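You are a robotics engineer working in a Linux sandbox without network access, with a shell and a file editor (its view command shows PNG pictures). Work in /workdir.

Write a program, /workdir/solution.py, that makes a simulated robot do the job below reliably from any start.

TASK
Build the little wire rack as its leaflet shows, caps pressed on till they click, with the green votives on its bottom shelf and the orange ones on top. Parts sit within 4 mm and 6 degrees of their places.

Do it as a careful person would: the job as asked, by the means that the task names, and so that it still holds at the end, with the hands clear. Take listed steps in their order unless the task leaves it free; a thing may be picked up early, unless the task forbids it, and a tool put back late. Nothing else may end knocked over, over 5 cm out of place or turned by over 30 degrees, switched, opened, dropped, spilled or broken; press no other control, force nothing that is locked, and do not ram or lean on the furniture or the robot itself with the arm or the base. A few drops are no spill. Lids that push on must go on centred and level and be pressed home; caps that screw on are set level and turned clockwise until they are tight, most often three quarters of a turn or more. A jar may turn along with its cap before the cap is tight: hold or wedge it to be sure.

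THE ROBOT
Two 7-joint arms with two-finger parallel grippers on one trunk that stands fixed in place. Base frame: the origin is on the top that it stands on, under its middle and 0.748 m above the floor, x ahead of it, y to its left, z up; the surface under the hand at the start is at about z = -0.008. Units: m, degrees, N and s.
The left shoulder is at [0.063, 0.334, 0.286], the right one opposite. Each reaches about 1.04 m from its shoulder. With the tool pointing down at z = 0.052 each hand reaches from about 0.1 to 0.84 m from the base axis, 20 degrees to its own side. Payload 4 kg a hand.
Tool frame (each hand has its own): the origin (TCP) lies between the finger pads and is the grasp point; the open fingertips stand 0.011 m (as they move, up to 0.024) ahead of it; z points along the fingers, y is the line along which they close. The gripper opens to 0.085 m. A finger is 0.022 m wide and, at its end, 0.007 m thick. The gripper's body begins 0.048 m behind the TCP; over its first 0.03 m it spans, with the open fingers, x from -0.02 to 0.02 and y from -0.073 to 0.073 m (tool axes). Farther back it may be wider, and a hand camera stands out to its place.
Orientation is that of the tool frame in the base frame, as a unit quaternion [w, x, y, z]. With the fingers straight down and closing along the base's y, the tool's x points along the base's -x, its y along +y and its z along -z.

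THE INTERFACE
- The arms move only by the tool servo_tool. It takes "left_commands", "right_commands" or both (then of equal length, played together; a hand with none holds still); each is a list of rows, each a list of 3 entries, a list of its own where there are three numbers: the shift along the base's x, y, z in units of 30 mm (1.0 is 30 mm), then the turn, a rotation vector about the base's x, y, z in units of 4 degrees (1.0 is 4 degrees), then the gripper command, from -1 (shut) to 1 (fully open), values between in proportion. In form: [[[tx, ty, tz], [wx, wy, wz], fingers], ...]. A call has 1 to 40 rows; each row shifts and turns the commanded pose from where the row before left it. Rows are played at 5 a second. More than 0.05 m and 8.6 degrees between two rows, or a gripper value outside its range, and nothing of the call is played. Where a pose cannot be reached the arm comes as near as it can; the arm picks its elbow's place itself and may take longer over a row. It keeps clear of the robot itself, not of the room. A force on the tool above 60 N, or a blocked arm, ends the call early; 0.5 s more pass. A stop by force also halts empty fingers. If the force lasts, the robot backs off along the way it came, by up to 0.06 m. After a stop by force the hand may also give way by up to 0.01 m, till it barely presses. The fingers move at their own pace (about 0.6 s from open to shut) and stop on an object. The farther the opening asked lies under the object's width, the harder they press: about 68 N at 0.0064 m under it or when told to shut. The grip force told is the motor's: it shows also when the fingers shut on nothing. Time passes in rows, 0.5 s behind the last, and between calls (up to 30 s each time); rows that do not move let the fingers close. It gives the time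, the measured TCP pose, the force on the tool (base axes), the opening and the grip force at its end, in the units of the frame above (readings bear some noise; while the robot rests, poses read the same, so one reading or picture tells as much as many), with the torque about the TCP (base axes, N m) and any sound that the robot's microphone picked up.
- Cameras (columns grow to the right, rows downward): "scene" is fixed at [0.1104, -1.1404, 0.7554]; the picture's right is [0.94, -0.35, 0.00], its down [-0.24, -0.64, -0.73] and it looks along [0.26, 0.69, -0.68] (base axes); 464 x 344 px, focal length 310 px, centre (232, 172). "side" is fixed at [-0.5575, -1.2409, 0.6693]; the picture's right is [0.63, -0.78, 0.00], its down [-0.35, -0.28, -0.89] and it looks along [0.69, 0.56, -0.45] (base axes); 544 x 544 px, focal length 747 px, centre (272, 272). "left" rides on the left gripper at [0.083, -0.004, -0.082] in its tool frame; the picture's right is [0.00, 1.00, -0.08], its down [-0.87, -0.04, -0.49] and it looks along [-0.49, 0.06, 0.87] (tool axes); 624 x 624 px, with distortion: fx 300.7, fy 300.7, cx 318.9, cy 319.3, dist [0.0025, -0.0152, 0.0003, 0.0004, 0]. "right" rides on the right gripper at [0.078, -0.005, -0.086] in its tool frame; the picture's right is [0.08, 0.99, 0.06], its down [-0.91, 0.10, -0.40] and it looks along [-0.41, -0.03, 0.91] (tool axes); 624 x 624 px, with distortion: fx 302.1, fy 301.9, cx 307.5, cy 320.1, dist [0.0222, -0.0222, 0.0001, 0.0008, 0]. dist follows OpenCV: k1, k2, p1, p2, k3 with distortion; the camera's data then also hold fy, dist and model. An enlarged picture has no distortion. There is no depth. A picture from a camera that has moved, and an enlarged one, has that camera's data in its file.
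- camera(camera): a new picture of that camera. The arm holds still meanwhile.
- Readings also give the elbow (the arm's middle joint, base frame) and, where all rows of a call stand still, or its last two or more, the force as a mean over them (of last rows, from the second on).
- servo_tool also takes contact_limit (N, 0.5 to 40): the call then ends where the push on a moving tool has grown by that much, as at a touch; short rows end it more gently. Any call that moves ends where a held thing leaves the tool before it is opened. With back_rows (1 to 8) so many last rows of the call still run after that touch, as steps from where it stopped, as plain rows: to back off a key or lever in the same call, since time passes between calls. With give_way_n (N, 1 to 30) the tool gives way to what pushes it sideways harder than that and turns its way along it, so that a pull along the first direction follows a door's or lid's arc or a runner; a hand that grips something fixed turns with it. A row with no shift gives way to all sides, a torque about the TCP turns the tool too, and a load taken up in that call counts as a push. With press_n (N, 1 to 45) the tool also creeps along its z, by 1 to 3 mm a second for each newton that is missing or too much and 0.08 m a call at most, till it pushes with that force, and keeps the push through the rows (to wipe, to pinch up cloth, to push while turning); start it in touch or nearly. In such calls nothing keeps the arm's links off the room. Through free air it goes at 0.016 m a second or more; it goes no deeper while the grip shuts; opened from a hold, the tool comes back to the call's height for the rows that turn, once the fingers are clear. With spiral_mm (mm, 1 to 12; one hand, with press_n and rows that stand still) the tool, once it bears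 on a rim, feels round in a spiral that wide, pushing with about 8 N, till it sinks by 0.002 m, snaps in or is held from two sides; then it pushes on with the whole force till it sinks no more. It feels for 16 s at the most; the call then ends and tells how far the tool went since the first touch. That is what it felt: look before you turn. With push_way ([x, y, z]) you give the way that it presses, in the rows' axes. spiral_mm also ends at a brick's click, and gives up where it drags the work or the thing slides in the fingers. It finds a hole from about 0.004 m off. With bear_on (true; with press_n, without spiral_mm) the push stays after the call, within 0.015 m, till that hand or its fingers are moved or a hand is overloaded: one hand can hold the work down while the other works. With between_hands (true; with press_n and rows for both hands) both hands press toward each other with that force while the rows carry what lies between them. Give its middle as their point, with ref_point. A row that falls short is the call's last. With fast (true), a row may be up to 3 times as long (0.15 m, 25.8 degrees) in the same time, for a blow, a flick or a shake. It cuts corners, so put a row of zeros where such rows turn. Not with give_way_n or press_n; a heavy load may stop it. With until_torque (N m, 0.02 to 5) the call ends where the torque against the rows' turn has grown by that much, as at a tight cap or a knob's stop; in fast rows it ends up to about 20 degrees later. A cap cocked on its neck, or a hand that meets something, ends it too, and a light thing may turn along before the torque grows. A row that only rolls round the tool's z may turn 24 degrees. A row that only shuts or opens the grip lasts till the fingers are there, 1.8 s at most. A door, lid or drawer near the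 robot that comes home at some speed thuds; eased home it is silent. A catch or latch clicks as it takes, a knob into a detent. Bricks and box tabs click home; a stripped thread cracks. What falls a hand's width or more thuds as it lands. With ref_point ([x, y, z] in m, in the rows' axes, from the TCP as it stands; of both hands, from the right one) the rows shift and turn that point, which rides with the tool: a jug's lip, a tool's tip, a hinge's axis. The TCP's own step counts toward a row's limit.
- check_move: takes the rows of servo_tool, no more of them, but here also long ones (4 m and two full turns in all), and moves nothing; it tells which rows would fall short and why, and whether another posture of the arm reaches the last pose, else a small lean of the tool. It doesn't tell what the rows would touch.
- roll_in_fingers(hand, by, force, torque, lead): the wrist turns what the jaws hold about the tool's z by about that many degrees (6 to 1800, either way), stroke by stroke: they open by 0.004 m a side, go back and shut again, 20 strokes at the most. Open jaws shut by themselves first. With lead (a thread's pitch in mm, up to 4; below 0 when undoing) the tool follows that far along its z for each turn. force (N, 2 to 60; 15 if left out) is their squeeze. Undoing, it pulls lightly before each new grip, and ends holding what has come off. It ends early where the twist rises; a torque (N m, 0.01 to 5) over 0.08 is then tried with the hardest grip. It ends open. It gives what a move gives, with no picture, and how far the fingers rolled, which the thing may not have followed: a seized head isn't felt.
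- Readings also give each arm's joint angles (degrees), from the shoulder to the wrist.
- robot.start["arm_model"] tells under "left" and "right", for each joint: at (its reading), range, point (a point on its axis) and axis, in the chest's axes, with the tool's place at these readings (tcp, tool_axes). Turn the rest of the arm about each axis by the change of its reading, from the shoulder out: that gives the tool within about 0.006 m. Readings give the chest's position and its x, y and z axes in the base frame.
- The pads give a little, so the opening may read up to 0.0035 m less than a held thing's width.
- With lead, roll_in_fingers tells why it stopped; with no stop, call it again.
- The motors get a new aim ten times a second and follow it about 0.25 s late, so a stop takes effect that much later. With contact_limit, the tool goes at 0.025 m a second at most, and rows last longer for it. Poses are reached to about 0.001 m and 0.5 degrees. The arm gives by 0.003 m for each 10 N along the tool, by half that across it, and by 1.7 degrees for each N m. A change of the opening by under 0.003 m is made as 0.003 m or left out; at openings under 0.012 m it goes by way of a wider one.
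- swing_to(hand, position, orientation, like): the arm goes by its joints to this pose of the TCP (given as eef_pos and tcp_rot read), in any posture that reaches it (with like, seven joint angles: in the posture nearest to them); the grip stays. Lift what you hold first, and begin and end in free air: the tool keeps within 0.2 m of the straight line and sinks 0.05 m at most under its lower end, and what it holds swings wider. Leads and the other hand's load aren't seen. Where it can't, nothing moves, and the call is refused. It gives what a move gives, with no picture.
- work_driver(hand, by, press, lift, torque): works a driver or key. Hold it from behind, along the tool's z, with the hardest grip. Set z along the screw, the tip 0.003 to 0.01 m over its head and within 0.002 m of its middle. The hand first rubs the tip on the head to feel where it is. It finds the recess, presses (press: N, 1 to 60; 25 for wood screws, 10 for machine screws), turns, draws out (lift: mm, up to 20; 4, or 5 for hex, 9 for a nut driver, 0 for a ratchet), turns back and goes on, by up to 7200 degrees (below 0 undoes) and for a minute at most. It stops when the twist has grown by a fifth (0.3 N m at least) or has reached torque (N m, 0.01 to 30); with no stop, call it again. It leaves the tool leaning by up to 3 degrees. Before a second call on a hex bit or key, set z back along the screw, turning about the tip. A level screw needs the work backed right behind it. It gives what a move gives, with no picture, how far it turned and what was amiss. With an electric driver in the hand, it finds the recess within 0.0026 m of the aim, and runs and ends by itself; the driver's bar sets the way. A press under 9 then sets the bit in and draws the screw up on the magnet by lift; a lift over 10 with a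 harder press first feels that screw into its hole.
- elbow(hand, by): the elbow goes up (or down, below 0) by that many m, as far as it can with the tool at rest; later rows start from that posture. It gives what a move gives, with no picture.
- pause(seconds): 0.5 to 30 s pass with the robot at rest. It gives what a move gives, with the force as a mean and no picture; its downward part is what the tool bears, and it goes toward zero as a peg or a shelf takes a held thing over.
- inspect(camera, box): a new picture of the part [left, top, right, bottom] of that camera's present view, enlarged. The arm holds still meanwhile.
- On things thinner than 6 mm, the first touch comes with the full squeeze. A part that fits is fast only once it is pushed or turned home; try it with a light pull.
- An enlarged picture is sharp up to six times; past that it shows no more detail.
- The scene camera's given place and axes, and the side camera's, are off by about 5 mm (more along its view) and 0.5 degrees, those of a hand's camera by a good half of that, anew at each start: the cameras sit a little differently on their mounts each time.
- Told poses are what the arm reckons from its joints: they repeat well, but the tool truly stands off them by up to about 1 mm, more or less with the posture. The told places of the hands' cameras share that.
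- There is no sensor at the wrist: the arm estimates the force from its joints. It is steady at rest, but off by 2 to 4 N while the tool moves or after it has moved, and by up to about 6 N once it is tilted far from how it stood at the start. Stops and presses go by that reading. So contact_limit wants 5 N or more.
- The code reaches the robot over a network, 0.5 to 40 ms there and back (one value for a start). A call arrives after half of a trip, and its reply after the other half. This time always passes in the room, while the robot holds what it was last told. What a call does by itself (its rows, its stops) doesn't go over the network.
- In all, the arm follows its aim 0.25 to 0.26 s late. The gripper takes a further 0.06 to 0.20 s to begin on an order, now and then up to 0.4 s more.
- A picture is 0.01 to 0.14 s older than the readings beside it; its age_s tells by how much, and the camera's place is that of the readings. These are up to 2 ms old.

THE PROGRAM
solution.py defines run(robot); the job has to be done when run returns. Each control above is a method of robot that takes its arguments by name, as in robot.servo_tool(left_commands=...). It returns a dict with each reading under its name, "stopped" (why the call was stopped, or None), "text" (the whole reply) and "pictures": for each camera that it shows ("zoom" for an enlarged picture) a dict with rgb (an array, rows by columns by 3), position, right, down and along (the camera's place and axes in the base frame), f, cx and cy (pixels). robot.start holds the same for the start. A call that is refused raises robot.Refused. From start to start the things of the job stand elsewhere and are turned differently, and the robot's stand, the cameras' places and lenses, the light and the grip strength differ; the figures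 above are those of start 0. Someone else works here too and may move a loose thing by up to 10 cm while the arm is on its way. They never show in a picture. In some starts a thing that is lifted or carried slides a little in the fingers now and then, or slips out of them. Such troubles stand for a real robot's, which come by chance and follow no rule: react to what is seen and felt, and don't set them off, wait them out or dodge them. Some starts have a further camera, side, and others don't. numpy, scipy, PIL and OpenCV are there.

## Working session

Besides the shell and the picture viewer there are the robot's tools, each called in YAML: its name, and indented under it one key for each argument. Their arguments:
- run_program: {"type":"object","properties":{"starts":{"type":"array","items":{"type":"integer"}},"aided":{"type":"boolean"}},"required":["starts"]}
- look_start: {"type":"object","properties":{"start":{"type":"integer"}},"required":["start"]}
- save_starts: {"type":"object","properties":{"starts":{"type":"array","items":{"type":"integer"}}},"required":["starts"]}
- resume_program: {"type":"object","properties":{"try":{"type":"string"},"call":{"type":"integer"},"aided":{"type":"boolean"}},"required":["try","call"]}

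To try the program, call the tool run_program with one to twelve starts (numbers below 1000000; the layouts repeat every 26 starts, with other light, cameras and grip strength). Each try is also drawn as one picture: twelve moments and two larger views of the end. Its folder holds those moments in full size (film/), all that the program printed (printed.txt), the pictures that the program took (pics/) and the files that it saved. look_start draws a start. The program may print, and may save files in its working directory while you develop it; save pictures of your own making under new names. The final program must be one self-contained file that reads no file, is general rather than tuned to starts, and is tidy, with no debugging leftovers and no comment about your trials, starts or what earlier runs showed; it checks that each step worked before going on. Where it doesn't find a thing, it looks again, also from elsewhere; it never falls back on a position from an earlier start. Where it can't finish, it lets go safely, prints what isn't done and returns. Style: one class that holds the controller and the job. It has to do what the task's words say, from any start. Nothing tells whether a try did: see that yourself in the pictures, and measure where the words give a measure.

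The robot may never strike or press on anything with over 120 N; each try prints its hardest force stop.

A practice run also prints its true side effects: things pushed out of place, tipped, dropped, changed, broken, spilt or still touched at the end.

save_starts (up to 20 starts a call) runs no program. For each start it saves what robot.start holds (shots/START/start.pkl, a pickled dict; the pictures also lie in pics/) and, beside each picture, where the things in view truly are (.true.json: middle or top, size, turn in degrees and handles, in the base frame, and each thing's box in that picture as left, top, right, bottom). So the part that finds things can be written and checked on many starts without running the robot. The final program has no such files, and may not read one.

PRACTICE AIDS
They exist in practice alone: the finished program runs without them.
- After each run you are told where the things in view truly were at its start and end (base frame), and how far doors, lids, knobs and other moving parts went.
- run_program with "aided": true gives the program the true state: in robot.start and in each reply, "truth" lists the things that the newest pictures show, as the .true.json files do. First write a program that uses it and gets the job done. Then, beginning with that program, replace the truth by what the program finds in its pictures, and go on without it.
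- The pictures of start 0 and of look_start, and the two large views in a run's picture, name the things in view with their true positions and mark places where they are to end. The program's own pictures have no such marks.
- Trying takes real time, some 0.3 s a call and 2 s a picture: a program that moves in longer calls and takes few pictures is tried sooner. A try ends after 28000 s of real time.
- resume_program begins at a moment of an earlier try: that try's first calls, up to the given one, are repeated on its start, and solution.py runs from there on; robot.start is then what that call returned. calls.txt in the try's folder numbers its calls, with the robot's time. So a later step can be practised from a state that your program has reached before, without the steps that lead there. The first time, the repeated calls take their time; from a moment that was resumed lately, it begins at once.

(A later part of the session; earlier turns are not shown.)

View /workdir/v/a.png

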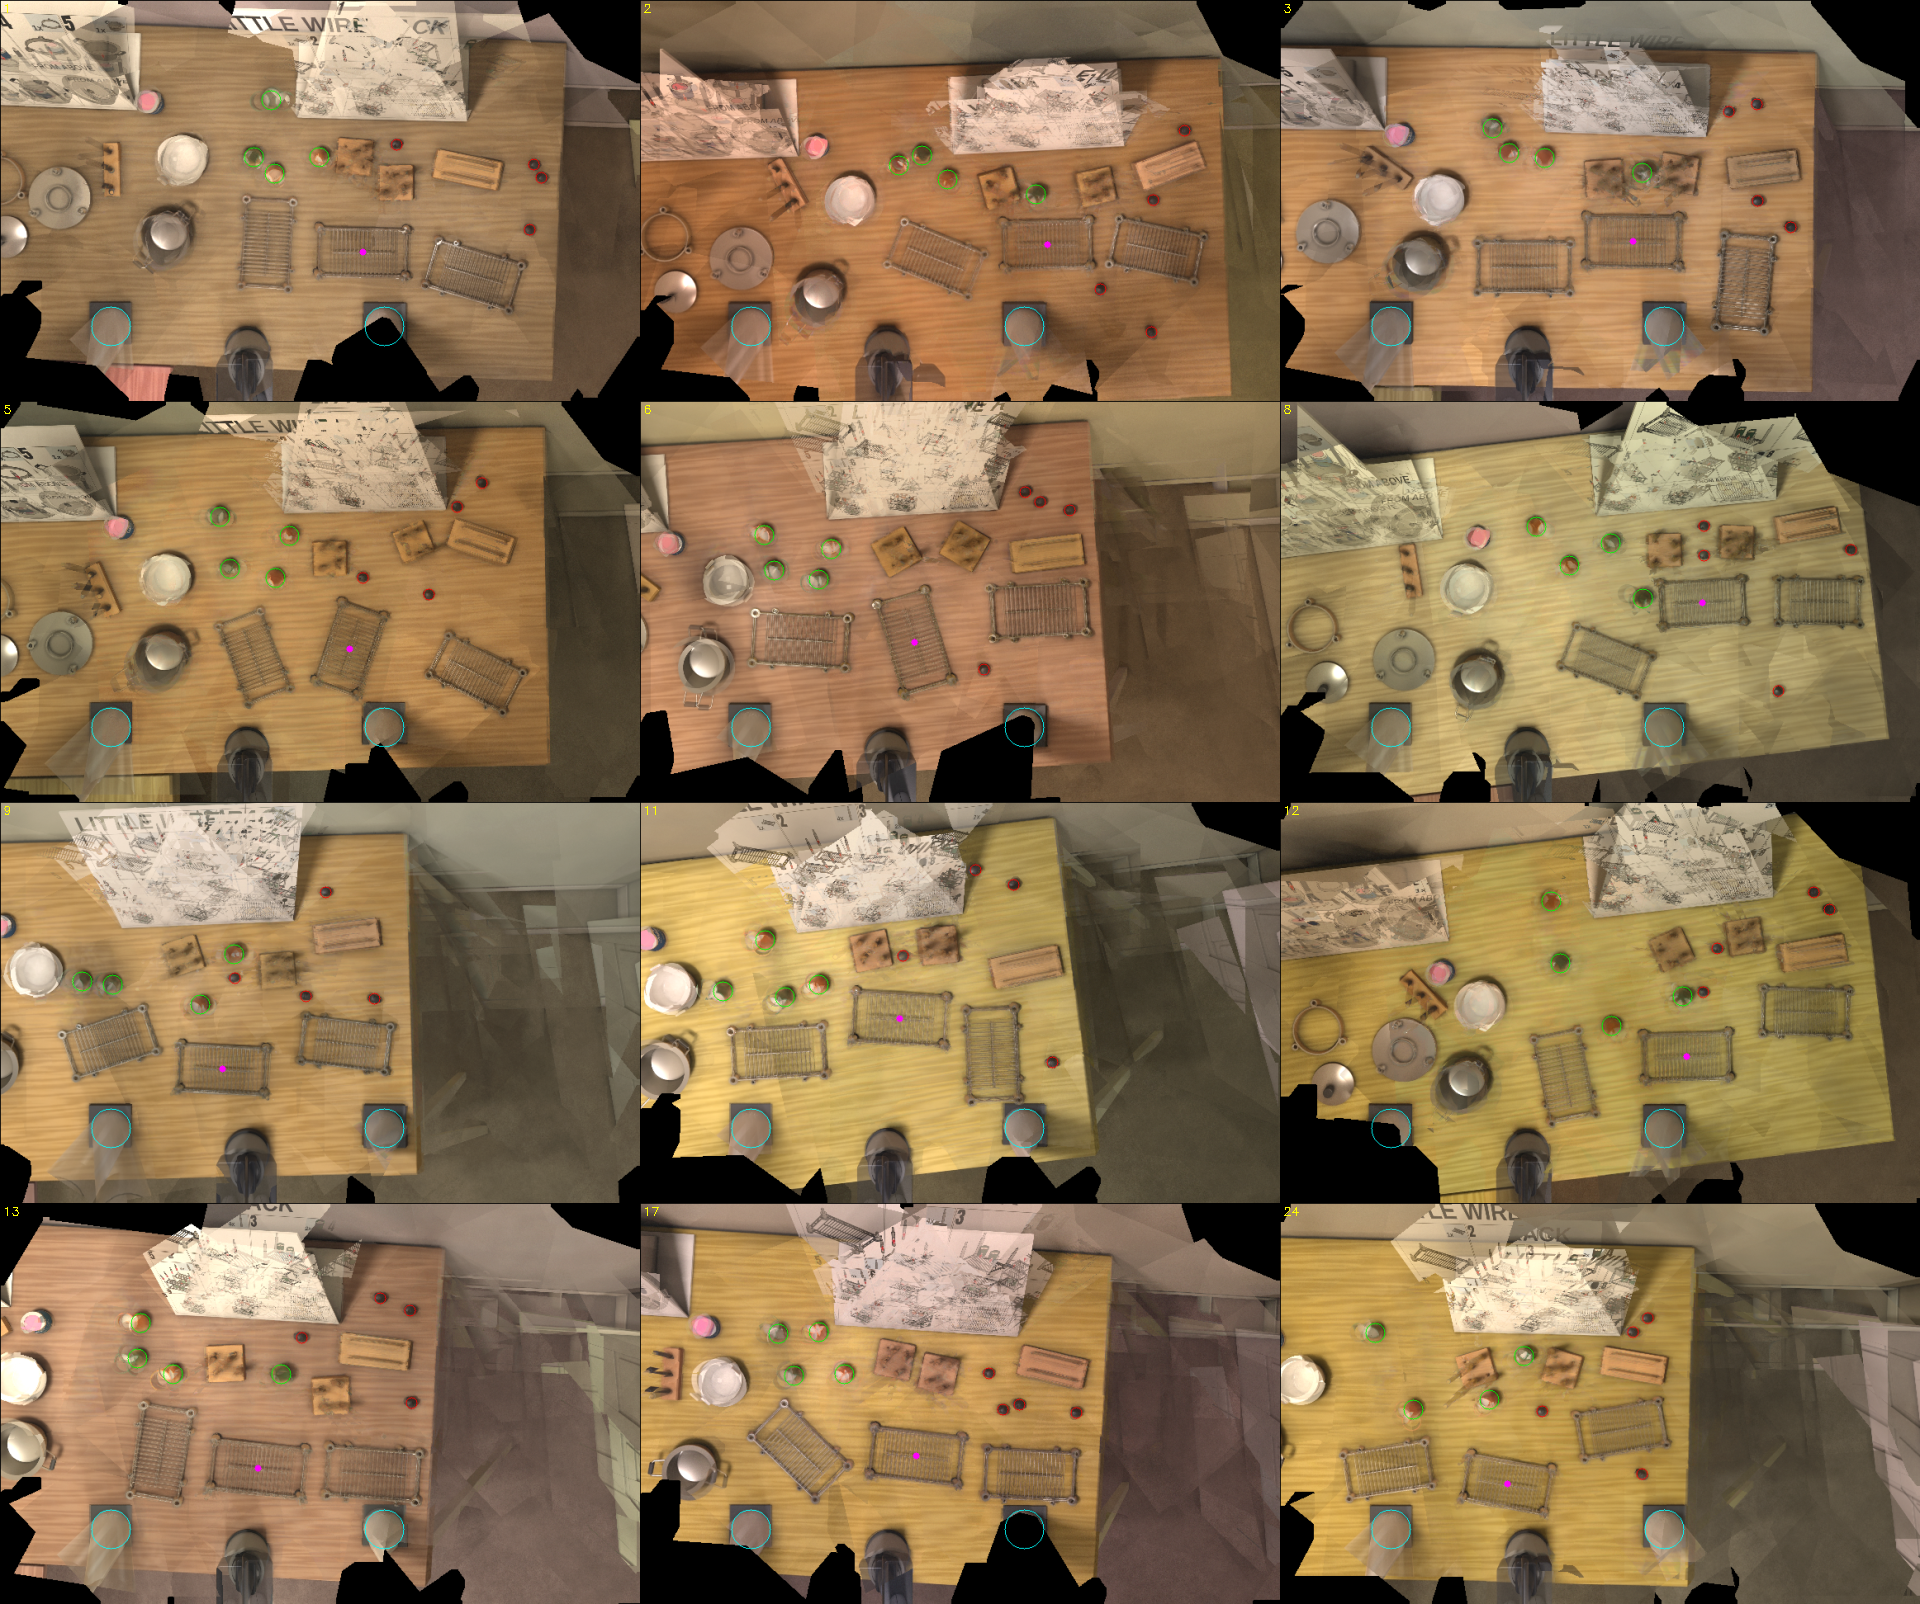

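```bash
cd /workdir && ls && wc -l src/*.py && cat src/a_head.py src/b_edges.py
```

```text
E0.pkl
base.py
c1.py
cal.pkl
dev.py
ds.py
e1.py
e2.py
e3.py
e4.py
f1.py
f2.py
f3.py
found
g1.py
h1.py
kin0.py
lay.py
lf1.py
lf2.py
like.py
m1.py
m2.py
m3.py
m4.py
m5.py
mont.py
pics
plotlay.py
runs
s1.py
s2.py
s3.py
s4.py
shots
solution.py
src
start0
sv.py
t0.py
t1.py
v
vis0.py
   71 src/a_head.py
  238 src/b_edges.py
  109 src/c_parts.py
   72 src/d_hand.py
  193 src/e_find.py
  683 total
"""Build the little wire rack and stock it with its votives."""
import itertools
from types import SimpleNamespace as Record

import cv2
import numpy as np
from scipy import ndimage
from scipy.optimize import least_squares
from scipy.spatial.transform import Rotation

MM = 0.001
DEG = np.pi / 180
X, Y, Z = np.eye(3)


# ---------------------------------------------------------------- geometry

def unit(v):
    v = np.asarray(v, float)
    return v / np.maximum(np.linalg.norm(v, axis=-1, keepdims=True), 1e-12)


def wrap(angle, period=2 * np.pi):
    return (angle + period / 2) % period - period / 2


def rot(vector):
    return cv2.Rodrigues(np.asarray(vector, float))[0]


def rotvec(matrix):
    return Rotation.from_matrix(matrix).as_rotvec()


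def frame(position=(0, 0, 0), axes=np.eye(3)):
    pose = np.eye(4)
    pose[:3, :3], pose[:3, 3] = axes, position
    return pose


def upright(position, yaw=0.0):
    return frame(position, rot(yaw * Z))


def inverse(pose):
    return frame(-pose[:3, :3].T @ pose[:3, 3], pose[:3, :3].T)


def apply(pose, points):
    return np.asarray(points, float) @ pose[:3, :3].T + pose[:3, 3]


def shifted(pose, by):
    return frame(pose[:3, 3] + by, pose[:3, :3])


def yaw_of(pose):
    return np.arctan2(pose[1, 0], pose[0, 0])


def tilt_of(pose):
    return np.arccos(np.clip(pose[2, 2], -1, 1))


def bearing(angle):
    return np.array([np.cos(angle), np.sin(angle), 0.0])


def apart(a, b):
    """Level distance between two points."""
    return np.linalg.norm((np.asarray(a) - b)[..., :2], axis=-1)


# ---------------------------------------------------------------- outlines in pictures
# A view is an undistorted picture with its camera: rgb, pose, f, centre and a mask of what is hidden.
# A shape is a set of edge samples, made from level rings and from rods that show two outlines.

def make_shape(rings=(), rods=(), scale=1.0, spacing=3.0):
    """rings: (x, y, z, radius); rods: (end, end, radius), plain edges if the radius is 0; all in mm."""
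    at, way, side = [], [], []
    for *middle, radius in rings:
        count = int(np.clip(18 * radius / spacing, 16, 48))
        angle = (np.arange(count) + 0.4) * 2 * np.pi / count
        out = np.c_[np.cos(angle), np.sin(angle), 0 * angle]
        at.append(middle + radius * out)
        way.append(np.cross(Z, out))
        side.append(0 * angle)
    rods = [(np.array(a, float), np.array(b, float), radius) for a, b, radius in rods]
    for a, b, radius in rods:
        count = int(np.clip(np.linalg.norm(b - a) / spacing, 2, 48))
        for offset in {radius, -radius}:
            at.append(a + (np.arange(count)[:, None] + 0.5) / count * (b - a))
            way.append(np.tile(unit(b - a), (count, 1)))
            side.append(np.full(count, offset))
    k = scale * MM
    return Record(at=np.vstack(at) * k, way=np.vstack(way), side=np.concatenate(side) * k,
                  solids=[(a * k, b * k, radius * k) for a, b, radius in rods if radius > 1.8])


def project(view, points):
    local = (np.asarray(points) - view.pose[:3, 3]) @ view.pose[:3, :3]
    return local[..., :2] / np.maximum(local[..., 2:], 1e-3) * view.f + view.centre


def in_sight(view, pixels, border=3):
    rows, columns = view.hidden.shape
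    u, v = np.round(pixels).astype(int).T
    inside = (u >= border) & (v >= border) & (u < columns - border) & (v < rows - border)
    return inside & (view.hidden[np.clip(v, 0, rows - 1), np.clip(u, 0, columns - 1)] == 0)


def behind(points, eye, solids):
    """Which points are hidden from the eye by one of the solid cylinders."""
    ray, hidden = unit(eye - points), np.zeros(len(points), bool)
    for a, b, radius in solids:
        length, axis = np.linalg.norm(b - a), unit(b - a)
        height, climb = (points - a) @ axis, ray @ axis + 1e-9
        out, drift = points - a - np.outer(height, axis), ray - np.outer(climb, axis)
        speed, lead = (drift ** 2).sum(1) + 1e-12, (out * drift).sum(1)
        root = np.sqrt(np.maximum(lead ** 2 - speed * ((out ** 2).sum(1) - (radius - 0.1 * MM) ** 2), 0))
        ends = np.sort([-height / climb, (length - height) / climb], axis=0)
        enters = np.maximum(np.maximum((-lead - root) / speed, ends[0]), 0.2 * MM)
        hidden |= np.minimum((root - lead) / speed, ends[1]) > enters
    return hidden


def outline(shape, pose, view):
    """The visible edge samples: their places on the part, their pixels and their normals in the picture."""
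    eye = apply(inverse(pose), view.pose[:3, 3])
    across = np.cross(shape.way, eye - shape.at)
    points = shape.at + across * (shape.side / np.sqrt(np.maximum((across ** 2).sum(1) - shape.side ** 2, 1e-10)))[:, None]
    world = apply(pose, points)
    pixels = project(view, world)
    tangent = project(view, world + 1e-4 * shape.way @ pose[:3, :3].T) - pixels
    keep = (in_sight(view, pixels) & ~behind(points, eye, shape.solids)
            & ((across ** 2).sum(1) > 4 * shape.side ** 2))
    return points[keep], pixels[keep], unit(tangent[keep, ::-1] * (-1, 1))


def tone_of(rgb):
    """The smoothed logarithm of the colours, in which edges count the same in light and shade."""
    return cv2.GaussianBlur(cv2.LUT(rgb, np.log(np.arange(16, 272, dtype=np.float32))), (0, 0), 0.8)


def crop(view, low, high, shrink=1):
    """A window of the view, made ready for finding edges."""
    left, top = np.maximum(np.floor(low), 0).astype(int)
    right, bottom = np.minimum(np.ceil(high), view.hidden.shape[::-1]).astype(int)
    size = (right - left) // shrink, (bottom - top) // shrink
    if min(size) < 8:
        return None
    window = np.s_[top:top + size[1] * shrink, left:left + size[0] * shrink]
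    return Record(pose=view.pose, f=view.f / shrink, centre=(view.centre + 0.5 - (left, top)) / shrink - 0.5,
                  hidden=view.hidden[window][::shrink, ::shrink],
                  tone=tone_of(cv2.resize(view.rgb[window], size, interpolation=cv2.INTER_AREA)))


def edge_field(tone, floor=None):
    """Each pixel's edge direction as a doubled angle; its length saturates for clear edges."""
    gx, gy = cv2.Sobel(tone, -1, 1, 0, scale=0.125), cv2.Sobel(tone, -1, 0, 1, scale=0.125)
    xx, yy, xy = (cv2.transform(product, np.ones((1, 3))) for product in (gx * gx, gy * gy, gx * gy))
    if floor is None:
        floor = float(np.clip(3 * np.sqrt(np.percentile((xx + yy)[::3, ::3], 35)), 0.012, 0.04))
    total = xx + yy + floor ** 2
    return cv2.merge([(xx - yy) / total, 2 * xy / total])


def doubled(normals):
    return np.c_[normals[:, 0] ** 2 - normals[:, 1] ** 2, 2 * normals[:, 0] * normals[:, 1]].astype(np.float32)


def sample(image, pixels):
    pixels = np.asarray(pixels, np.float32)
    return cv2.remap(image, pixels[..., 0], pixels[..., 1], cv2.INTER_LINEAR, borderMode=cv2.BORDER_REPLICATE)


def nearest_edges(window, pixels, normals, span):
    """For each sample, the distance along its normal to the likeliest edge, and how clear that edge is."""
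    steps = np.arange(-np.ceil(2.5 * span) - 1.5, np.ceil(2.5 * span) + 2, 0.5)
    line = pixels[:, None] + steps[:, None] * normals[:, None]
    along = (normals[:, ::-1] * (1, -1))[:, None]
    profile = sum(sample(window.tone, line + k * along) for k in (-1.5, 0, 1.5)) / 3
    slope = np.linalg.norm(profile[:, 2:] - profile[:, :-2], axis=2)
    before, peak, after = slope[:, :-2], slope[:, 1:-1], slope[:, 2:]
    clear = (peak > before) * (peak >= after) * peak ** 2 / (peak ** 2 + 0.035 ** 2)
    best = np.arange(len(pixels)), (clear * np.exp(-0.5 * (steps[2:-2] / span) ** 2)).argmax(1)
    fine = 0.25 * (before - after)[best] / np.minimum((before - 2 * peak + after)[best], -1e-9)
    return steps[2:-2][best[1]] + np.clip(fine, -0.5, 0.5), clear[best]


def nudged(pose, step, pivot):
    """The pose after a shift and a turn along the axes of the pivot, a frame on the part."""
    return pose @ pivot @ frame(step[:3], rot(step[3:])) @ inverse(pivot)


def fit_edges(shape, pose, windows, slack, spans=(3, 2, 1.2), pivot=np.eye(4)):
    """Move the pose till the outline lies on edges. slack: the shifts and turns to expect."""
    slack, moved = np.asarray(slack, float), np.zeros(6)
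    for span in spans:
        slopes, gaps, weights = [], [], []
        for window in windows:
            points, pixels, normals = outline(shape, pose, window)
            if len(points) == 0:
                continue
            gap, clear = nearest_edges(window, pixels, normals, span)
            depth = (apply(pose, points) - window.pose[:3, 3]) @ window.pose[:3, 2]
            pull = np.c_[normals * window.f, -((pixels - window.centre) * normals).sum(1)] / depth[:, None]
            pull = pull @ window.pose[:3, :3].T @ (pose @ pivot)[:3, :3]
            slopes.append(np.c_[pull, np.cross(apply(inverse(pivot), points), pull)] * slack)
            gaps.append(gap)
            weights.append(clear)
        if not gaps:
            break
        slope, gap, clear = np.vstack(slopes), np.concatenate(gaps), np.concatenate(weights)
        step = np.zeros(6)
        for _ in range(5):
            weight = clear / (1 + ((gap - slope @ step) / (0.5 * span)) ** 2)
            step = np.linalg.solve(slope.T @ (slope * weight[:, None]) + np.eye(6), slope.T @ (weight * gap) - moved)
        moved += step
        pose = nudged(pose, step * slack, pivot)
    return pose


def edge_match(shape, pose, windows):
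    """How well the outline lies on edges of its own direction: about 0 by chance, 1 at best."""
    total, count = 0.0, 0
    for window in windows:
        _, pixels, normals = outline(shape, pose, window)
        if len(pixels):
            total += float((sample(window.field, pixels[None])[0] * doubled(normals)).sum())
            count += len(pixels)
    return total / max(count, 0.3 * len(shape.at))


def window_on(view, shape, pose, reach, grain=0.1 * MM):
    """The window that holds the shape wherever it is within reach; None if too little of it is in view."""
    _, pixels, _ = outline(shape, pose, view)
    if len(pixels) < 12:
        return None
    per_metre = view.f / ((apply(pose, shape.at.mean(0)) - view.pose[:3, 3]) @ view.pose[:3, 2])
    margin = reach * per_metre + 12
    window = crop(view, pixels.min(0) - margin, pixels.max(0) + margin, max(1, int(grain * per_metre + 0.5)))
    if window:
        window.field, window.per_metre = edge_field(window.tone), per_metre * window.f / view.f
    return window


def best_shifts(window, shape, pose, reach, count=3):
    """Slide the outline over the window; gives the best poses, each with its match."""
    points, pixels, normals = outline(shape, pose, window)
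    if len(points) < 12:
        return []
    span = int(reach * window.per_metre) + 1
    planes = [np.pad(plane, span) for plane in cv2.split(window.field)]
    votes = np.zeros((2 * span + 1,) * 2, np.float32)
    for (u, v), weights in zip(np.round(pixels).astype(int), doubled(normals)):
        for plane, weight in zip(planes, weights):
            votes += weight * plane[v:v + 2 * span + 1, u:u + 2 * span + 1]
    found = []
    for _ in range(count):
        _, top, _, spot = cv2.minMaxLoc(votes)
        shift = window.pose[:3, :2] @ (np.array(spot) - span) / window.per_metre
        found.append((top / max(len(points), 0.3 * len(shape.at)), shifted(pose, shift)))
        cv2.circle(votes, spot, 4, -1e3, -1)
    return [item for item in found if item[0] >= 0.8 * found[0][0]]


def sight(view, mark, pose, reach, turn=(0, 0, 0)):
    """Find a mark near where the part's pose puts it. The line of sight is exact, the distance along it is not."""
    shape, pose = mark.shape, pose @ frame(mark.offset)
    coarse = window_on(view, shape, pose, reach, max(0.25 * MM, reach / 50))
    best = None
    for _, guess in best_shifts(coarse, shape, pose, reach) if coarse else []:
        slack = (*[15 * MM] * 3, *turn)
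        guess = fit_edges(shape, guess, [coarse], slack, (2, 1.2))
        fine = window_on(view, shape, guess, MM) if coarse.f < view.f else coarse
        if fine is None:
            continue
        if fine is not coarse:
            guess = fit_edges(shape, guess, [fine], slack, (2, 1.2))
        match = edge_match(shape, guess, [fine])
        if best is None or match > best.match:
            best = Record(pose=guess, point=guess[:3, 3], eye=view.pose[:3, 3], offset=mark.offset, match=match)
    return best


def miss(sighting, point):
    """How far the point lies off the line of sight, as a vector."""
    way, gap = unit(sighting.point - sighting.eye), point - sighting.point
    return gap - (gap @ way) * way


def settle(pose, sightings, slack, pivot=np.eye(4), noise=0.15 * MM):
    """The pose near the given one that explains the sightings of the part's marks."""
    def misfit(step):
        placed, terms = nudged(pose, step * slack, pivot), [step]
        for seen in sightings:
            point, ray = apply(placed, seen.offset), seen.point - seen.eye
            terms += [miss(seen, point) / noise, [(point - seen.point) @ ray / (0.012 * ray @ ray)]]
        return np.concatenate(terms)

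    step = least_squares(misfit, np.zeros(6), loss="soft_l1", f_scale=2.0, xtol=1e-4).x
    return nudged(pose, step * slack, pivot)


def agrees(sighting, pose, within):
    """Whether the sighting fits the part's pose, in its direction and in its apparent size."""
    point, ray = apply(pose, sighting.offset), sighting.point - sighting.eye
    return np.linalg.norm(miss(sighting, point)) < within and abs((point - sighting.point) @ ray) < 0.035 * ray @ ray
```

```bash
cd /workdir && cat src/c_parts.py src/d_hand.py
```

```text
# ---------------------------------------------------------------- the kit
# Sizes are in mm for a kit of scale 1. A part's frame has its origin in the middle of its underside.

COUNTS = {"footed shelf": 1, "shelf": 2, "long post": 4, "short post": 4, "votive": 4, "cap": 4, "rail": 2}
CORNERS = [(105, 56), (-105, 56), (-105, -56), (105, -56)]
SOCKETS = [(60, 62.8), (-60, 62.8), (-60, -62.8), (60, -62.8)]
COLLAR, FOOT, STUD, PIN, BLOCK, LEG = 14.0, 5.6, 15.2, 29.0, 14.5, 10.5
LONG, SHORT, CAP, VOTIVE, RAIL = 120.6, 92.5, 22.0, 50.0, 44.5


def turned(rings, drums=()):
    """A round figure from rings (z, radius) and solid drums (from z, to z, radius)."""
    return [(0, 0, z, r) for z, r in rings], [((0, 0, low), (0, 0, high), r) for low, high, r in drums]


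def rail_figure():
    bend = [(52 + 8 * np.cos(a), 0, RAIL - 10 + 8 * np.sin(a)) for a in np.linspace(0, np.pi / 2, 5)]
    half = [(60, 0, LEG), *bend]
    line = half + [(-x, y, z) for x, y, z in half[::-1]]
    return [], [(a, b, 2) for a, b in zip(line, line[1:])] + [((-57, 0, 28.3), (57, 0, 28.3), 1.5)]


def post_figure(length):
    shoulder = length - PIN
    grooves = [(z + lip, 8) for z in np.arange(25.1, shoulder - 8, 12.7) for lip in (-0.6, 0.6)]
    return turned([(length, 3), (length - 1.5, 4.5), (shoulder, 4.5), (shoulder, 8), (0, 8), *grooves],
                  [(shoulder, length - 1.5, 4.5), (0, shoulder, 8)])


def deck_figure(top):
    wires = [((x, -53, top - 0.8), (x, 53, top - 0.8), 0.8) for x in range(-75, 76, 10)]
    for side, z in itertools.product((1, -1), (top - 1.7, top - 12)):
        wires += [((-94, 56 * side, z), (94, 56 * side, z), 1.5), ((105 * side, -45, z), (105 * side, 45, z), 1.5)]
    return [], wires


def make_kit(scale):
    """The kinds of part.

    marks: the shapes that tell one, each with its place on the part. waiting: the same, in its holder.
    whole: all of its outline.
    bulk: the room it takes, as blocks (x, y, from z, to z, half length, half width, rounding).
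    rests: how high over the table it waits. rings: their height and radii, to spot it from above.
    """
    k = scale * MM

    def marks(figure, places=((0, 0, 0),)):
        shape = make_shape(*figure, scale, 1.5)
        return [Record(shape=shape, figure=figure, offset=np.array(place) * k) for place in places]

    def kind(name, telling, more, bulk, rests, rings):
        circles, rods = [], []
        for mark in telling + more:
            circles += [(*(ring[:3] + mark.offset / k), ring[3]) for ring in mark.figure[0]]
            rods += [(a + mark.offset / k, b + mark.offset / k, r) for a, b, r in mark.figure[1]]
        return name, Record(name=name, marks=telling, waiting=telling, whole=make_shape(circles, rods, scale, 1.5),
                            bulk=np.array(bulk) * k, rests=rests * k, rings=np.array(rings) * k)

    def shelf(name, corner, top, height, more):
        bulk = [(0, 0, 0, top, 76, 69, 0), *((x, y, 0, height, 0, 0, 11) for x, y in CORNERS)]
        bulk += [(105 * side, 0, 0, top, 2, 56, 0) for side in (1, -1)] + [(0, 56 * side, 0, top, 105, 2, 0) for side in (1, -1)]
        return kind(name, marks(corner, [(x, y, top) for x, y in CORNERS]), more + marks(deck_figure(top)), bulk, 0,
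                    (top, 10))

    def post(name, length):
        bulk = [(0, 0, 0, length - PIN, 0, 0, 8), (0, 0, 0, length, 0, 0, 4.5)]
        return kind(name, marks(post_figure(length)), [], bulk, BLOCK, (length - PIN, 8))

    collar = turned([(0, 5.45), (0, 10), (-COLLAR, 10)], [(-COLLAR, 0, 10)])
    stud = turned([(STUD, 3), (STUD - 1.5, 4.5), (0, 10), (-COLLAR, 10)], [(0, STUD - 1.5, 4.5), (-COLLAR, 0, 10)])
    sockets = marks(turned([(0, 5.43), (0, 3.55), (-1.27, 2.33)]), [(x, y, COLLAR) for x, y in SOCKETS])
    votive = marks(turned([(VOTIVE, 22), (VOTIVE, 19.9), (0, 20)], [(0, VOTIVE - 1, 20)]))
    cap = marks(turned([(CAP - 2.5, 10.4), (0, 10.4)], [(0, CAP - 2.5, 10.4)]))
    legs = marks(turned([(0.3, 2)], [(0.3, LEG, 2)]), [(60, 0, 0), (-60, 0, 0)])
    kit = dict([
        shelf("shelf", collar, COLLAR, COLLAR, sockets),
        shelf("footed shelf", stud, FOOT + COLLAR, FOOT + COLLAR + STUD, []),
        post("long post", LONG),
        post("short post", SHORT),
        kind("votive", votive, [], [(0, 0, 0, VOTIVE, 0, 0, 22)], 0, (VOTIVE, 22, 19.9)),
        kind("cap", cap, [], [(0, 0, 0, CAP, 0, 0, 10.4)], 0, (CAP - 2.5, 10.4)),
        kind("rail", marks(rail_figure()), legs, [(0, 0, 0, RAIL, 60, 0, 2)], BLOCK - LEG, (RAIL - 2,)),
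    ])
    holder = [(80, 55, LEG), (-80, 55, LEG), (-80, -15, LEG), (80, -15, LEG)]
    kit["rail"].waiting = marks(([], rail_figure()[1] + [(holder[i - 1], holder[i], 0) for i in range(4)]))
    return kit


def blocks_of(part, pose=None):
    """The room that a part takes: blocks with a pose, half sizes and a rounding of the upright edges."""
    pose = part.pose if pose is None else pose
    return [Record(pose=pose @ frame((x, y, (low + high) / 2)), half=np.array([a, b, (high - low) / 2]), rounding=rounding)
            for x, y, low, high, a, b, rounding in part.kind.bulk]


def clearance(points, blocks, radii=0.0, enough=0.05):
    """The least distance between balls at the points and the blocks, counted up to what is enough."""
    radii, least = np.broadcast_to(radii, len(points)), enough
    low, high = (points - radii[:, None]).min(0), (points + radii[:, None]).max(0)
    for block in blocks:
        middle, span = block.pose[:3, 3], abs(block.pose[:3, :3]) @ block.half + block.rounding + least
        if (middle - span < high).all() and (middle + span > low).all():
            x, y, z = (abs((points - middle) @ block.pose[:3, :3]) - block.half).T
            level = np.hypot(np.maximum(x, 0), np.maximum(y, 0)) + np.minimum(np.maximum(x, y), 0) - block.rounding
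            gaps = np.hypot(np.maximum(level, 0), np.maximum(z, 0)) + np.minimum(np.maximum(level, z), 0)
            least = min(least, (gaps - radii).min())
    return least


# ---------------------------------------------------------------- the hand

def fingertip(opening):
    """How far the fingertips stand ahead of the TCP."""
    return 0.93 * np.sqrt(0.05715 ** 2 - (opening / 2 - 0.005) ** 2) - 0.029


def hand_hulls(opening):
    """The hand as convex pieces, fingers first. Each spans two rectangles: x from, x to, y from, y to, z (mm)."""
    pad, tip = opening / 2 / MM, fingertip(opening) / MM
    knuckle = 65 + pad / 5
    finger = [[(-11, 11, pad, pad + 7, tip), (-11, 11, pad, pad + 7, tip - 38)],
              [(-8, 8, pad + 6, pad + 13.5, tip - 6), (-8, 8, pad + 6, pad + 14, tip - 38)],
              [(-15, 15, pad + 1, pad + 18, tip - 37), (-19, 19, pad - 3, pad + 32, tip - 50)],
              [(-19, 19, pad - 3, pad + 32, tip - 50), (-20, 20, 7, knuckle, -68)],
              [(-20, 20, 0, knuckle, -62), (-20, 20, 0, knuckle, -95)]]
    pieces = [np.array(piece) * (1, 1, side, side, 1) for piece in finger for side in (1, -1)]
    pieces += [[(-20, 20, -24, 24, -48), (-36, 36, -36, 36, -85)],
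               [(-58, 0, -24, 24, -83), (-58, 0, -24, 24, -128)],
               [(0, 106, -30, 30, -70), (0, 112, -30, 30, -125)],
               [(0, 88, -46, 46, -135), (0, 88, -46, 46, -185)]]
    return np.array([[(x, y, z) for *sides, z in piece for x in sides[:2] for y in sides[2:]] for piece in pieces]) * MM


def make_view(rgb, tool, mount, f, centre, opening):
    view = Record(rgb=rgb, pose=tool @ mount, f=f, centre=np.asarray(centre), hidden=np.zeros(rgb.shape[:2], np.uint8))
    for hull in hand_hulls(opening)[:11]:
        corners = cv2.convexHull(np.clip(project(view, apply(tool, hull)), -2e4, 2e4).astype(np.int32))
        cv2.fillConvexPoly(view.hidden, corners, 1)
        cv2.polylines(view.hidden, [corners], True, 1, 1 + int(f / 120))
    return view


def pad_edges(side):
    """The edges of one open finger pad that the hand camera sees, in the tool frame (mm)."""
    face, inner, outer = side * 42.6, side * 44.1, side * 49.13
    return [((-11, face, 7), (-11, face, -25), 0), ((-7, face, 11), (7, face, 11), 0),
            ((11, inner, 7), (11, inner, -25), 0), ((11, outer, 7), (11, outer, -25), 0),
            ((11, side * 44.6, -26.5), (11, side * 48.6, -26.5), 0), ((10, inner, 8.9), (10, side * 48.1, 8.9), 0)]


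def find_tool(views):
    """Where the tool truly is, from views of its two open pads that are posed in the told tool frame."""
    pads = make_shape(rods=pad_edges(1) + pad_edges(-1), spacing=0.8)
    for farther in (0, 3, -3, 6, -6, 9, -9):
        pose, sightings = frame(farther * MM * views[0].pose[:3, 2]), []
        for view, side in zip(views, (1, -1)):
            middle = np.array([5, 45 * side, -5])
            pad = make_shape(rods=[(a - middle, b - middle, 0) for a, b, _ in pad_edges(side)], spacing=1)
            sightings.append(sight(view, Record(shape=pad, offset=middle * MM), pose, 10 * MM))
        pose = settle(pose, list(filter(None, sightings)), [10 * MM] * 3 + [0] * 3)
        windows = list(filter(None, (window_on(view, pads, pose, 2 * MM) for view in views)))
        pose = fit_edges(pads, pose, windows, [3 * MM] * 3 + [0.3 * DEG] * 3, (8, 5, 3, 2, 1.2, 1.2))
        if len(windows) == 2 and edge_match(pads, pose, windows) > 0.8:
            return pose
    return None


def stitched(tiles):
    """One view from enlarged tiles that were taken from one place."""
    centre = np.max([tile.centre for tile in tiles], axis=0)
    size = (centre + np.max([tile.hidden.shape[::-1] - tile.centre for tile in tiles], axis=0)).astype(int)
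    view = Record(rgb=np.zeros((size[1], size[0], 3), np.uint8), pose=tiles[0].pose, f=tiles[0].f, centre=centre,
                  hidden=np.ones(size[::-1], np.uint8))
    for tile in tiles:
        zoom = view.f / tile.f
        warp = np.c_[zoom * np.eye(2), centre - zoom * tile.centre]
        cv2.warpAffine(tile.rgb, warp, tuple(size), view.rgb, cv2.INTER_CUBIC, cv2.BORDER_TRANSPARENT)
        cv2.warpAffine(tile.hidden, warp, tuple(size), view.hidden, cv2.INTER_CUBIC, cv2.BORDER_TRANSPARENT)
    return view
```

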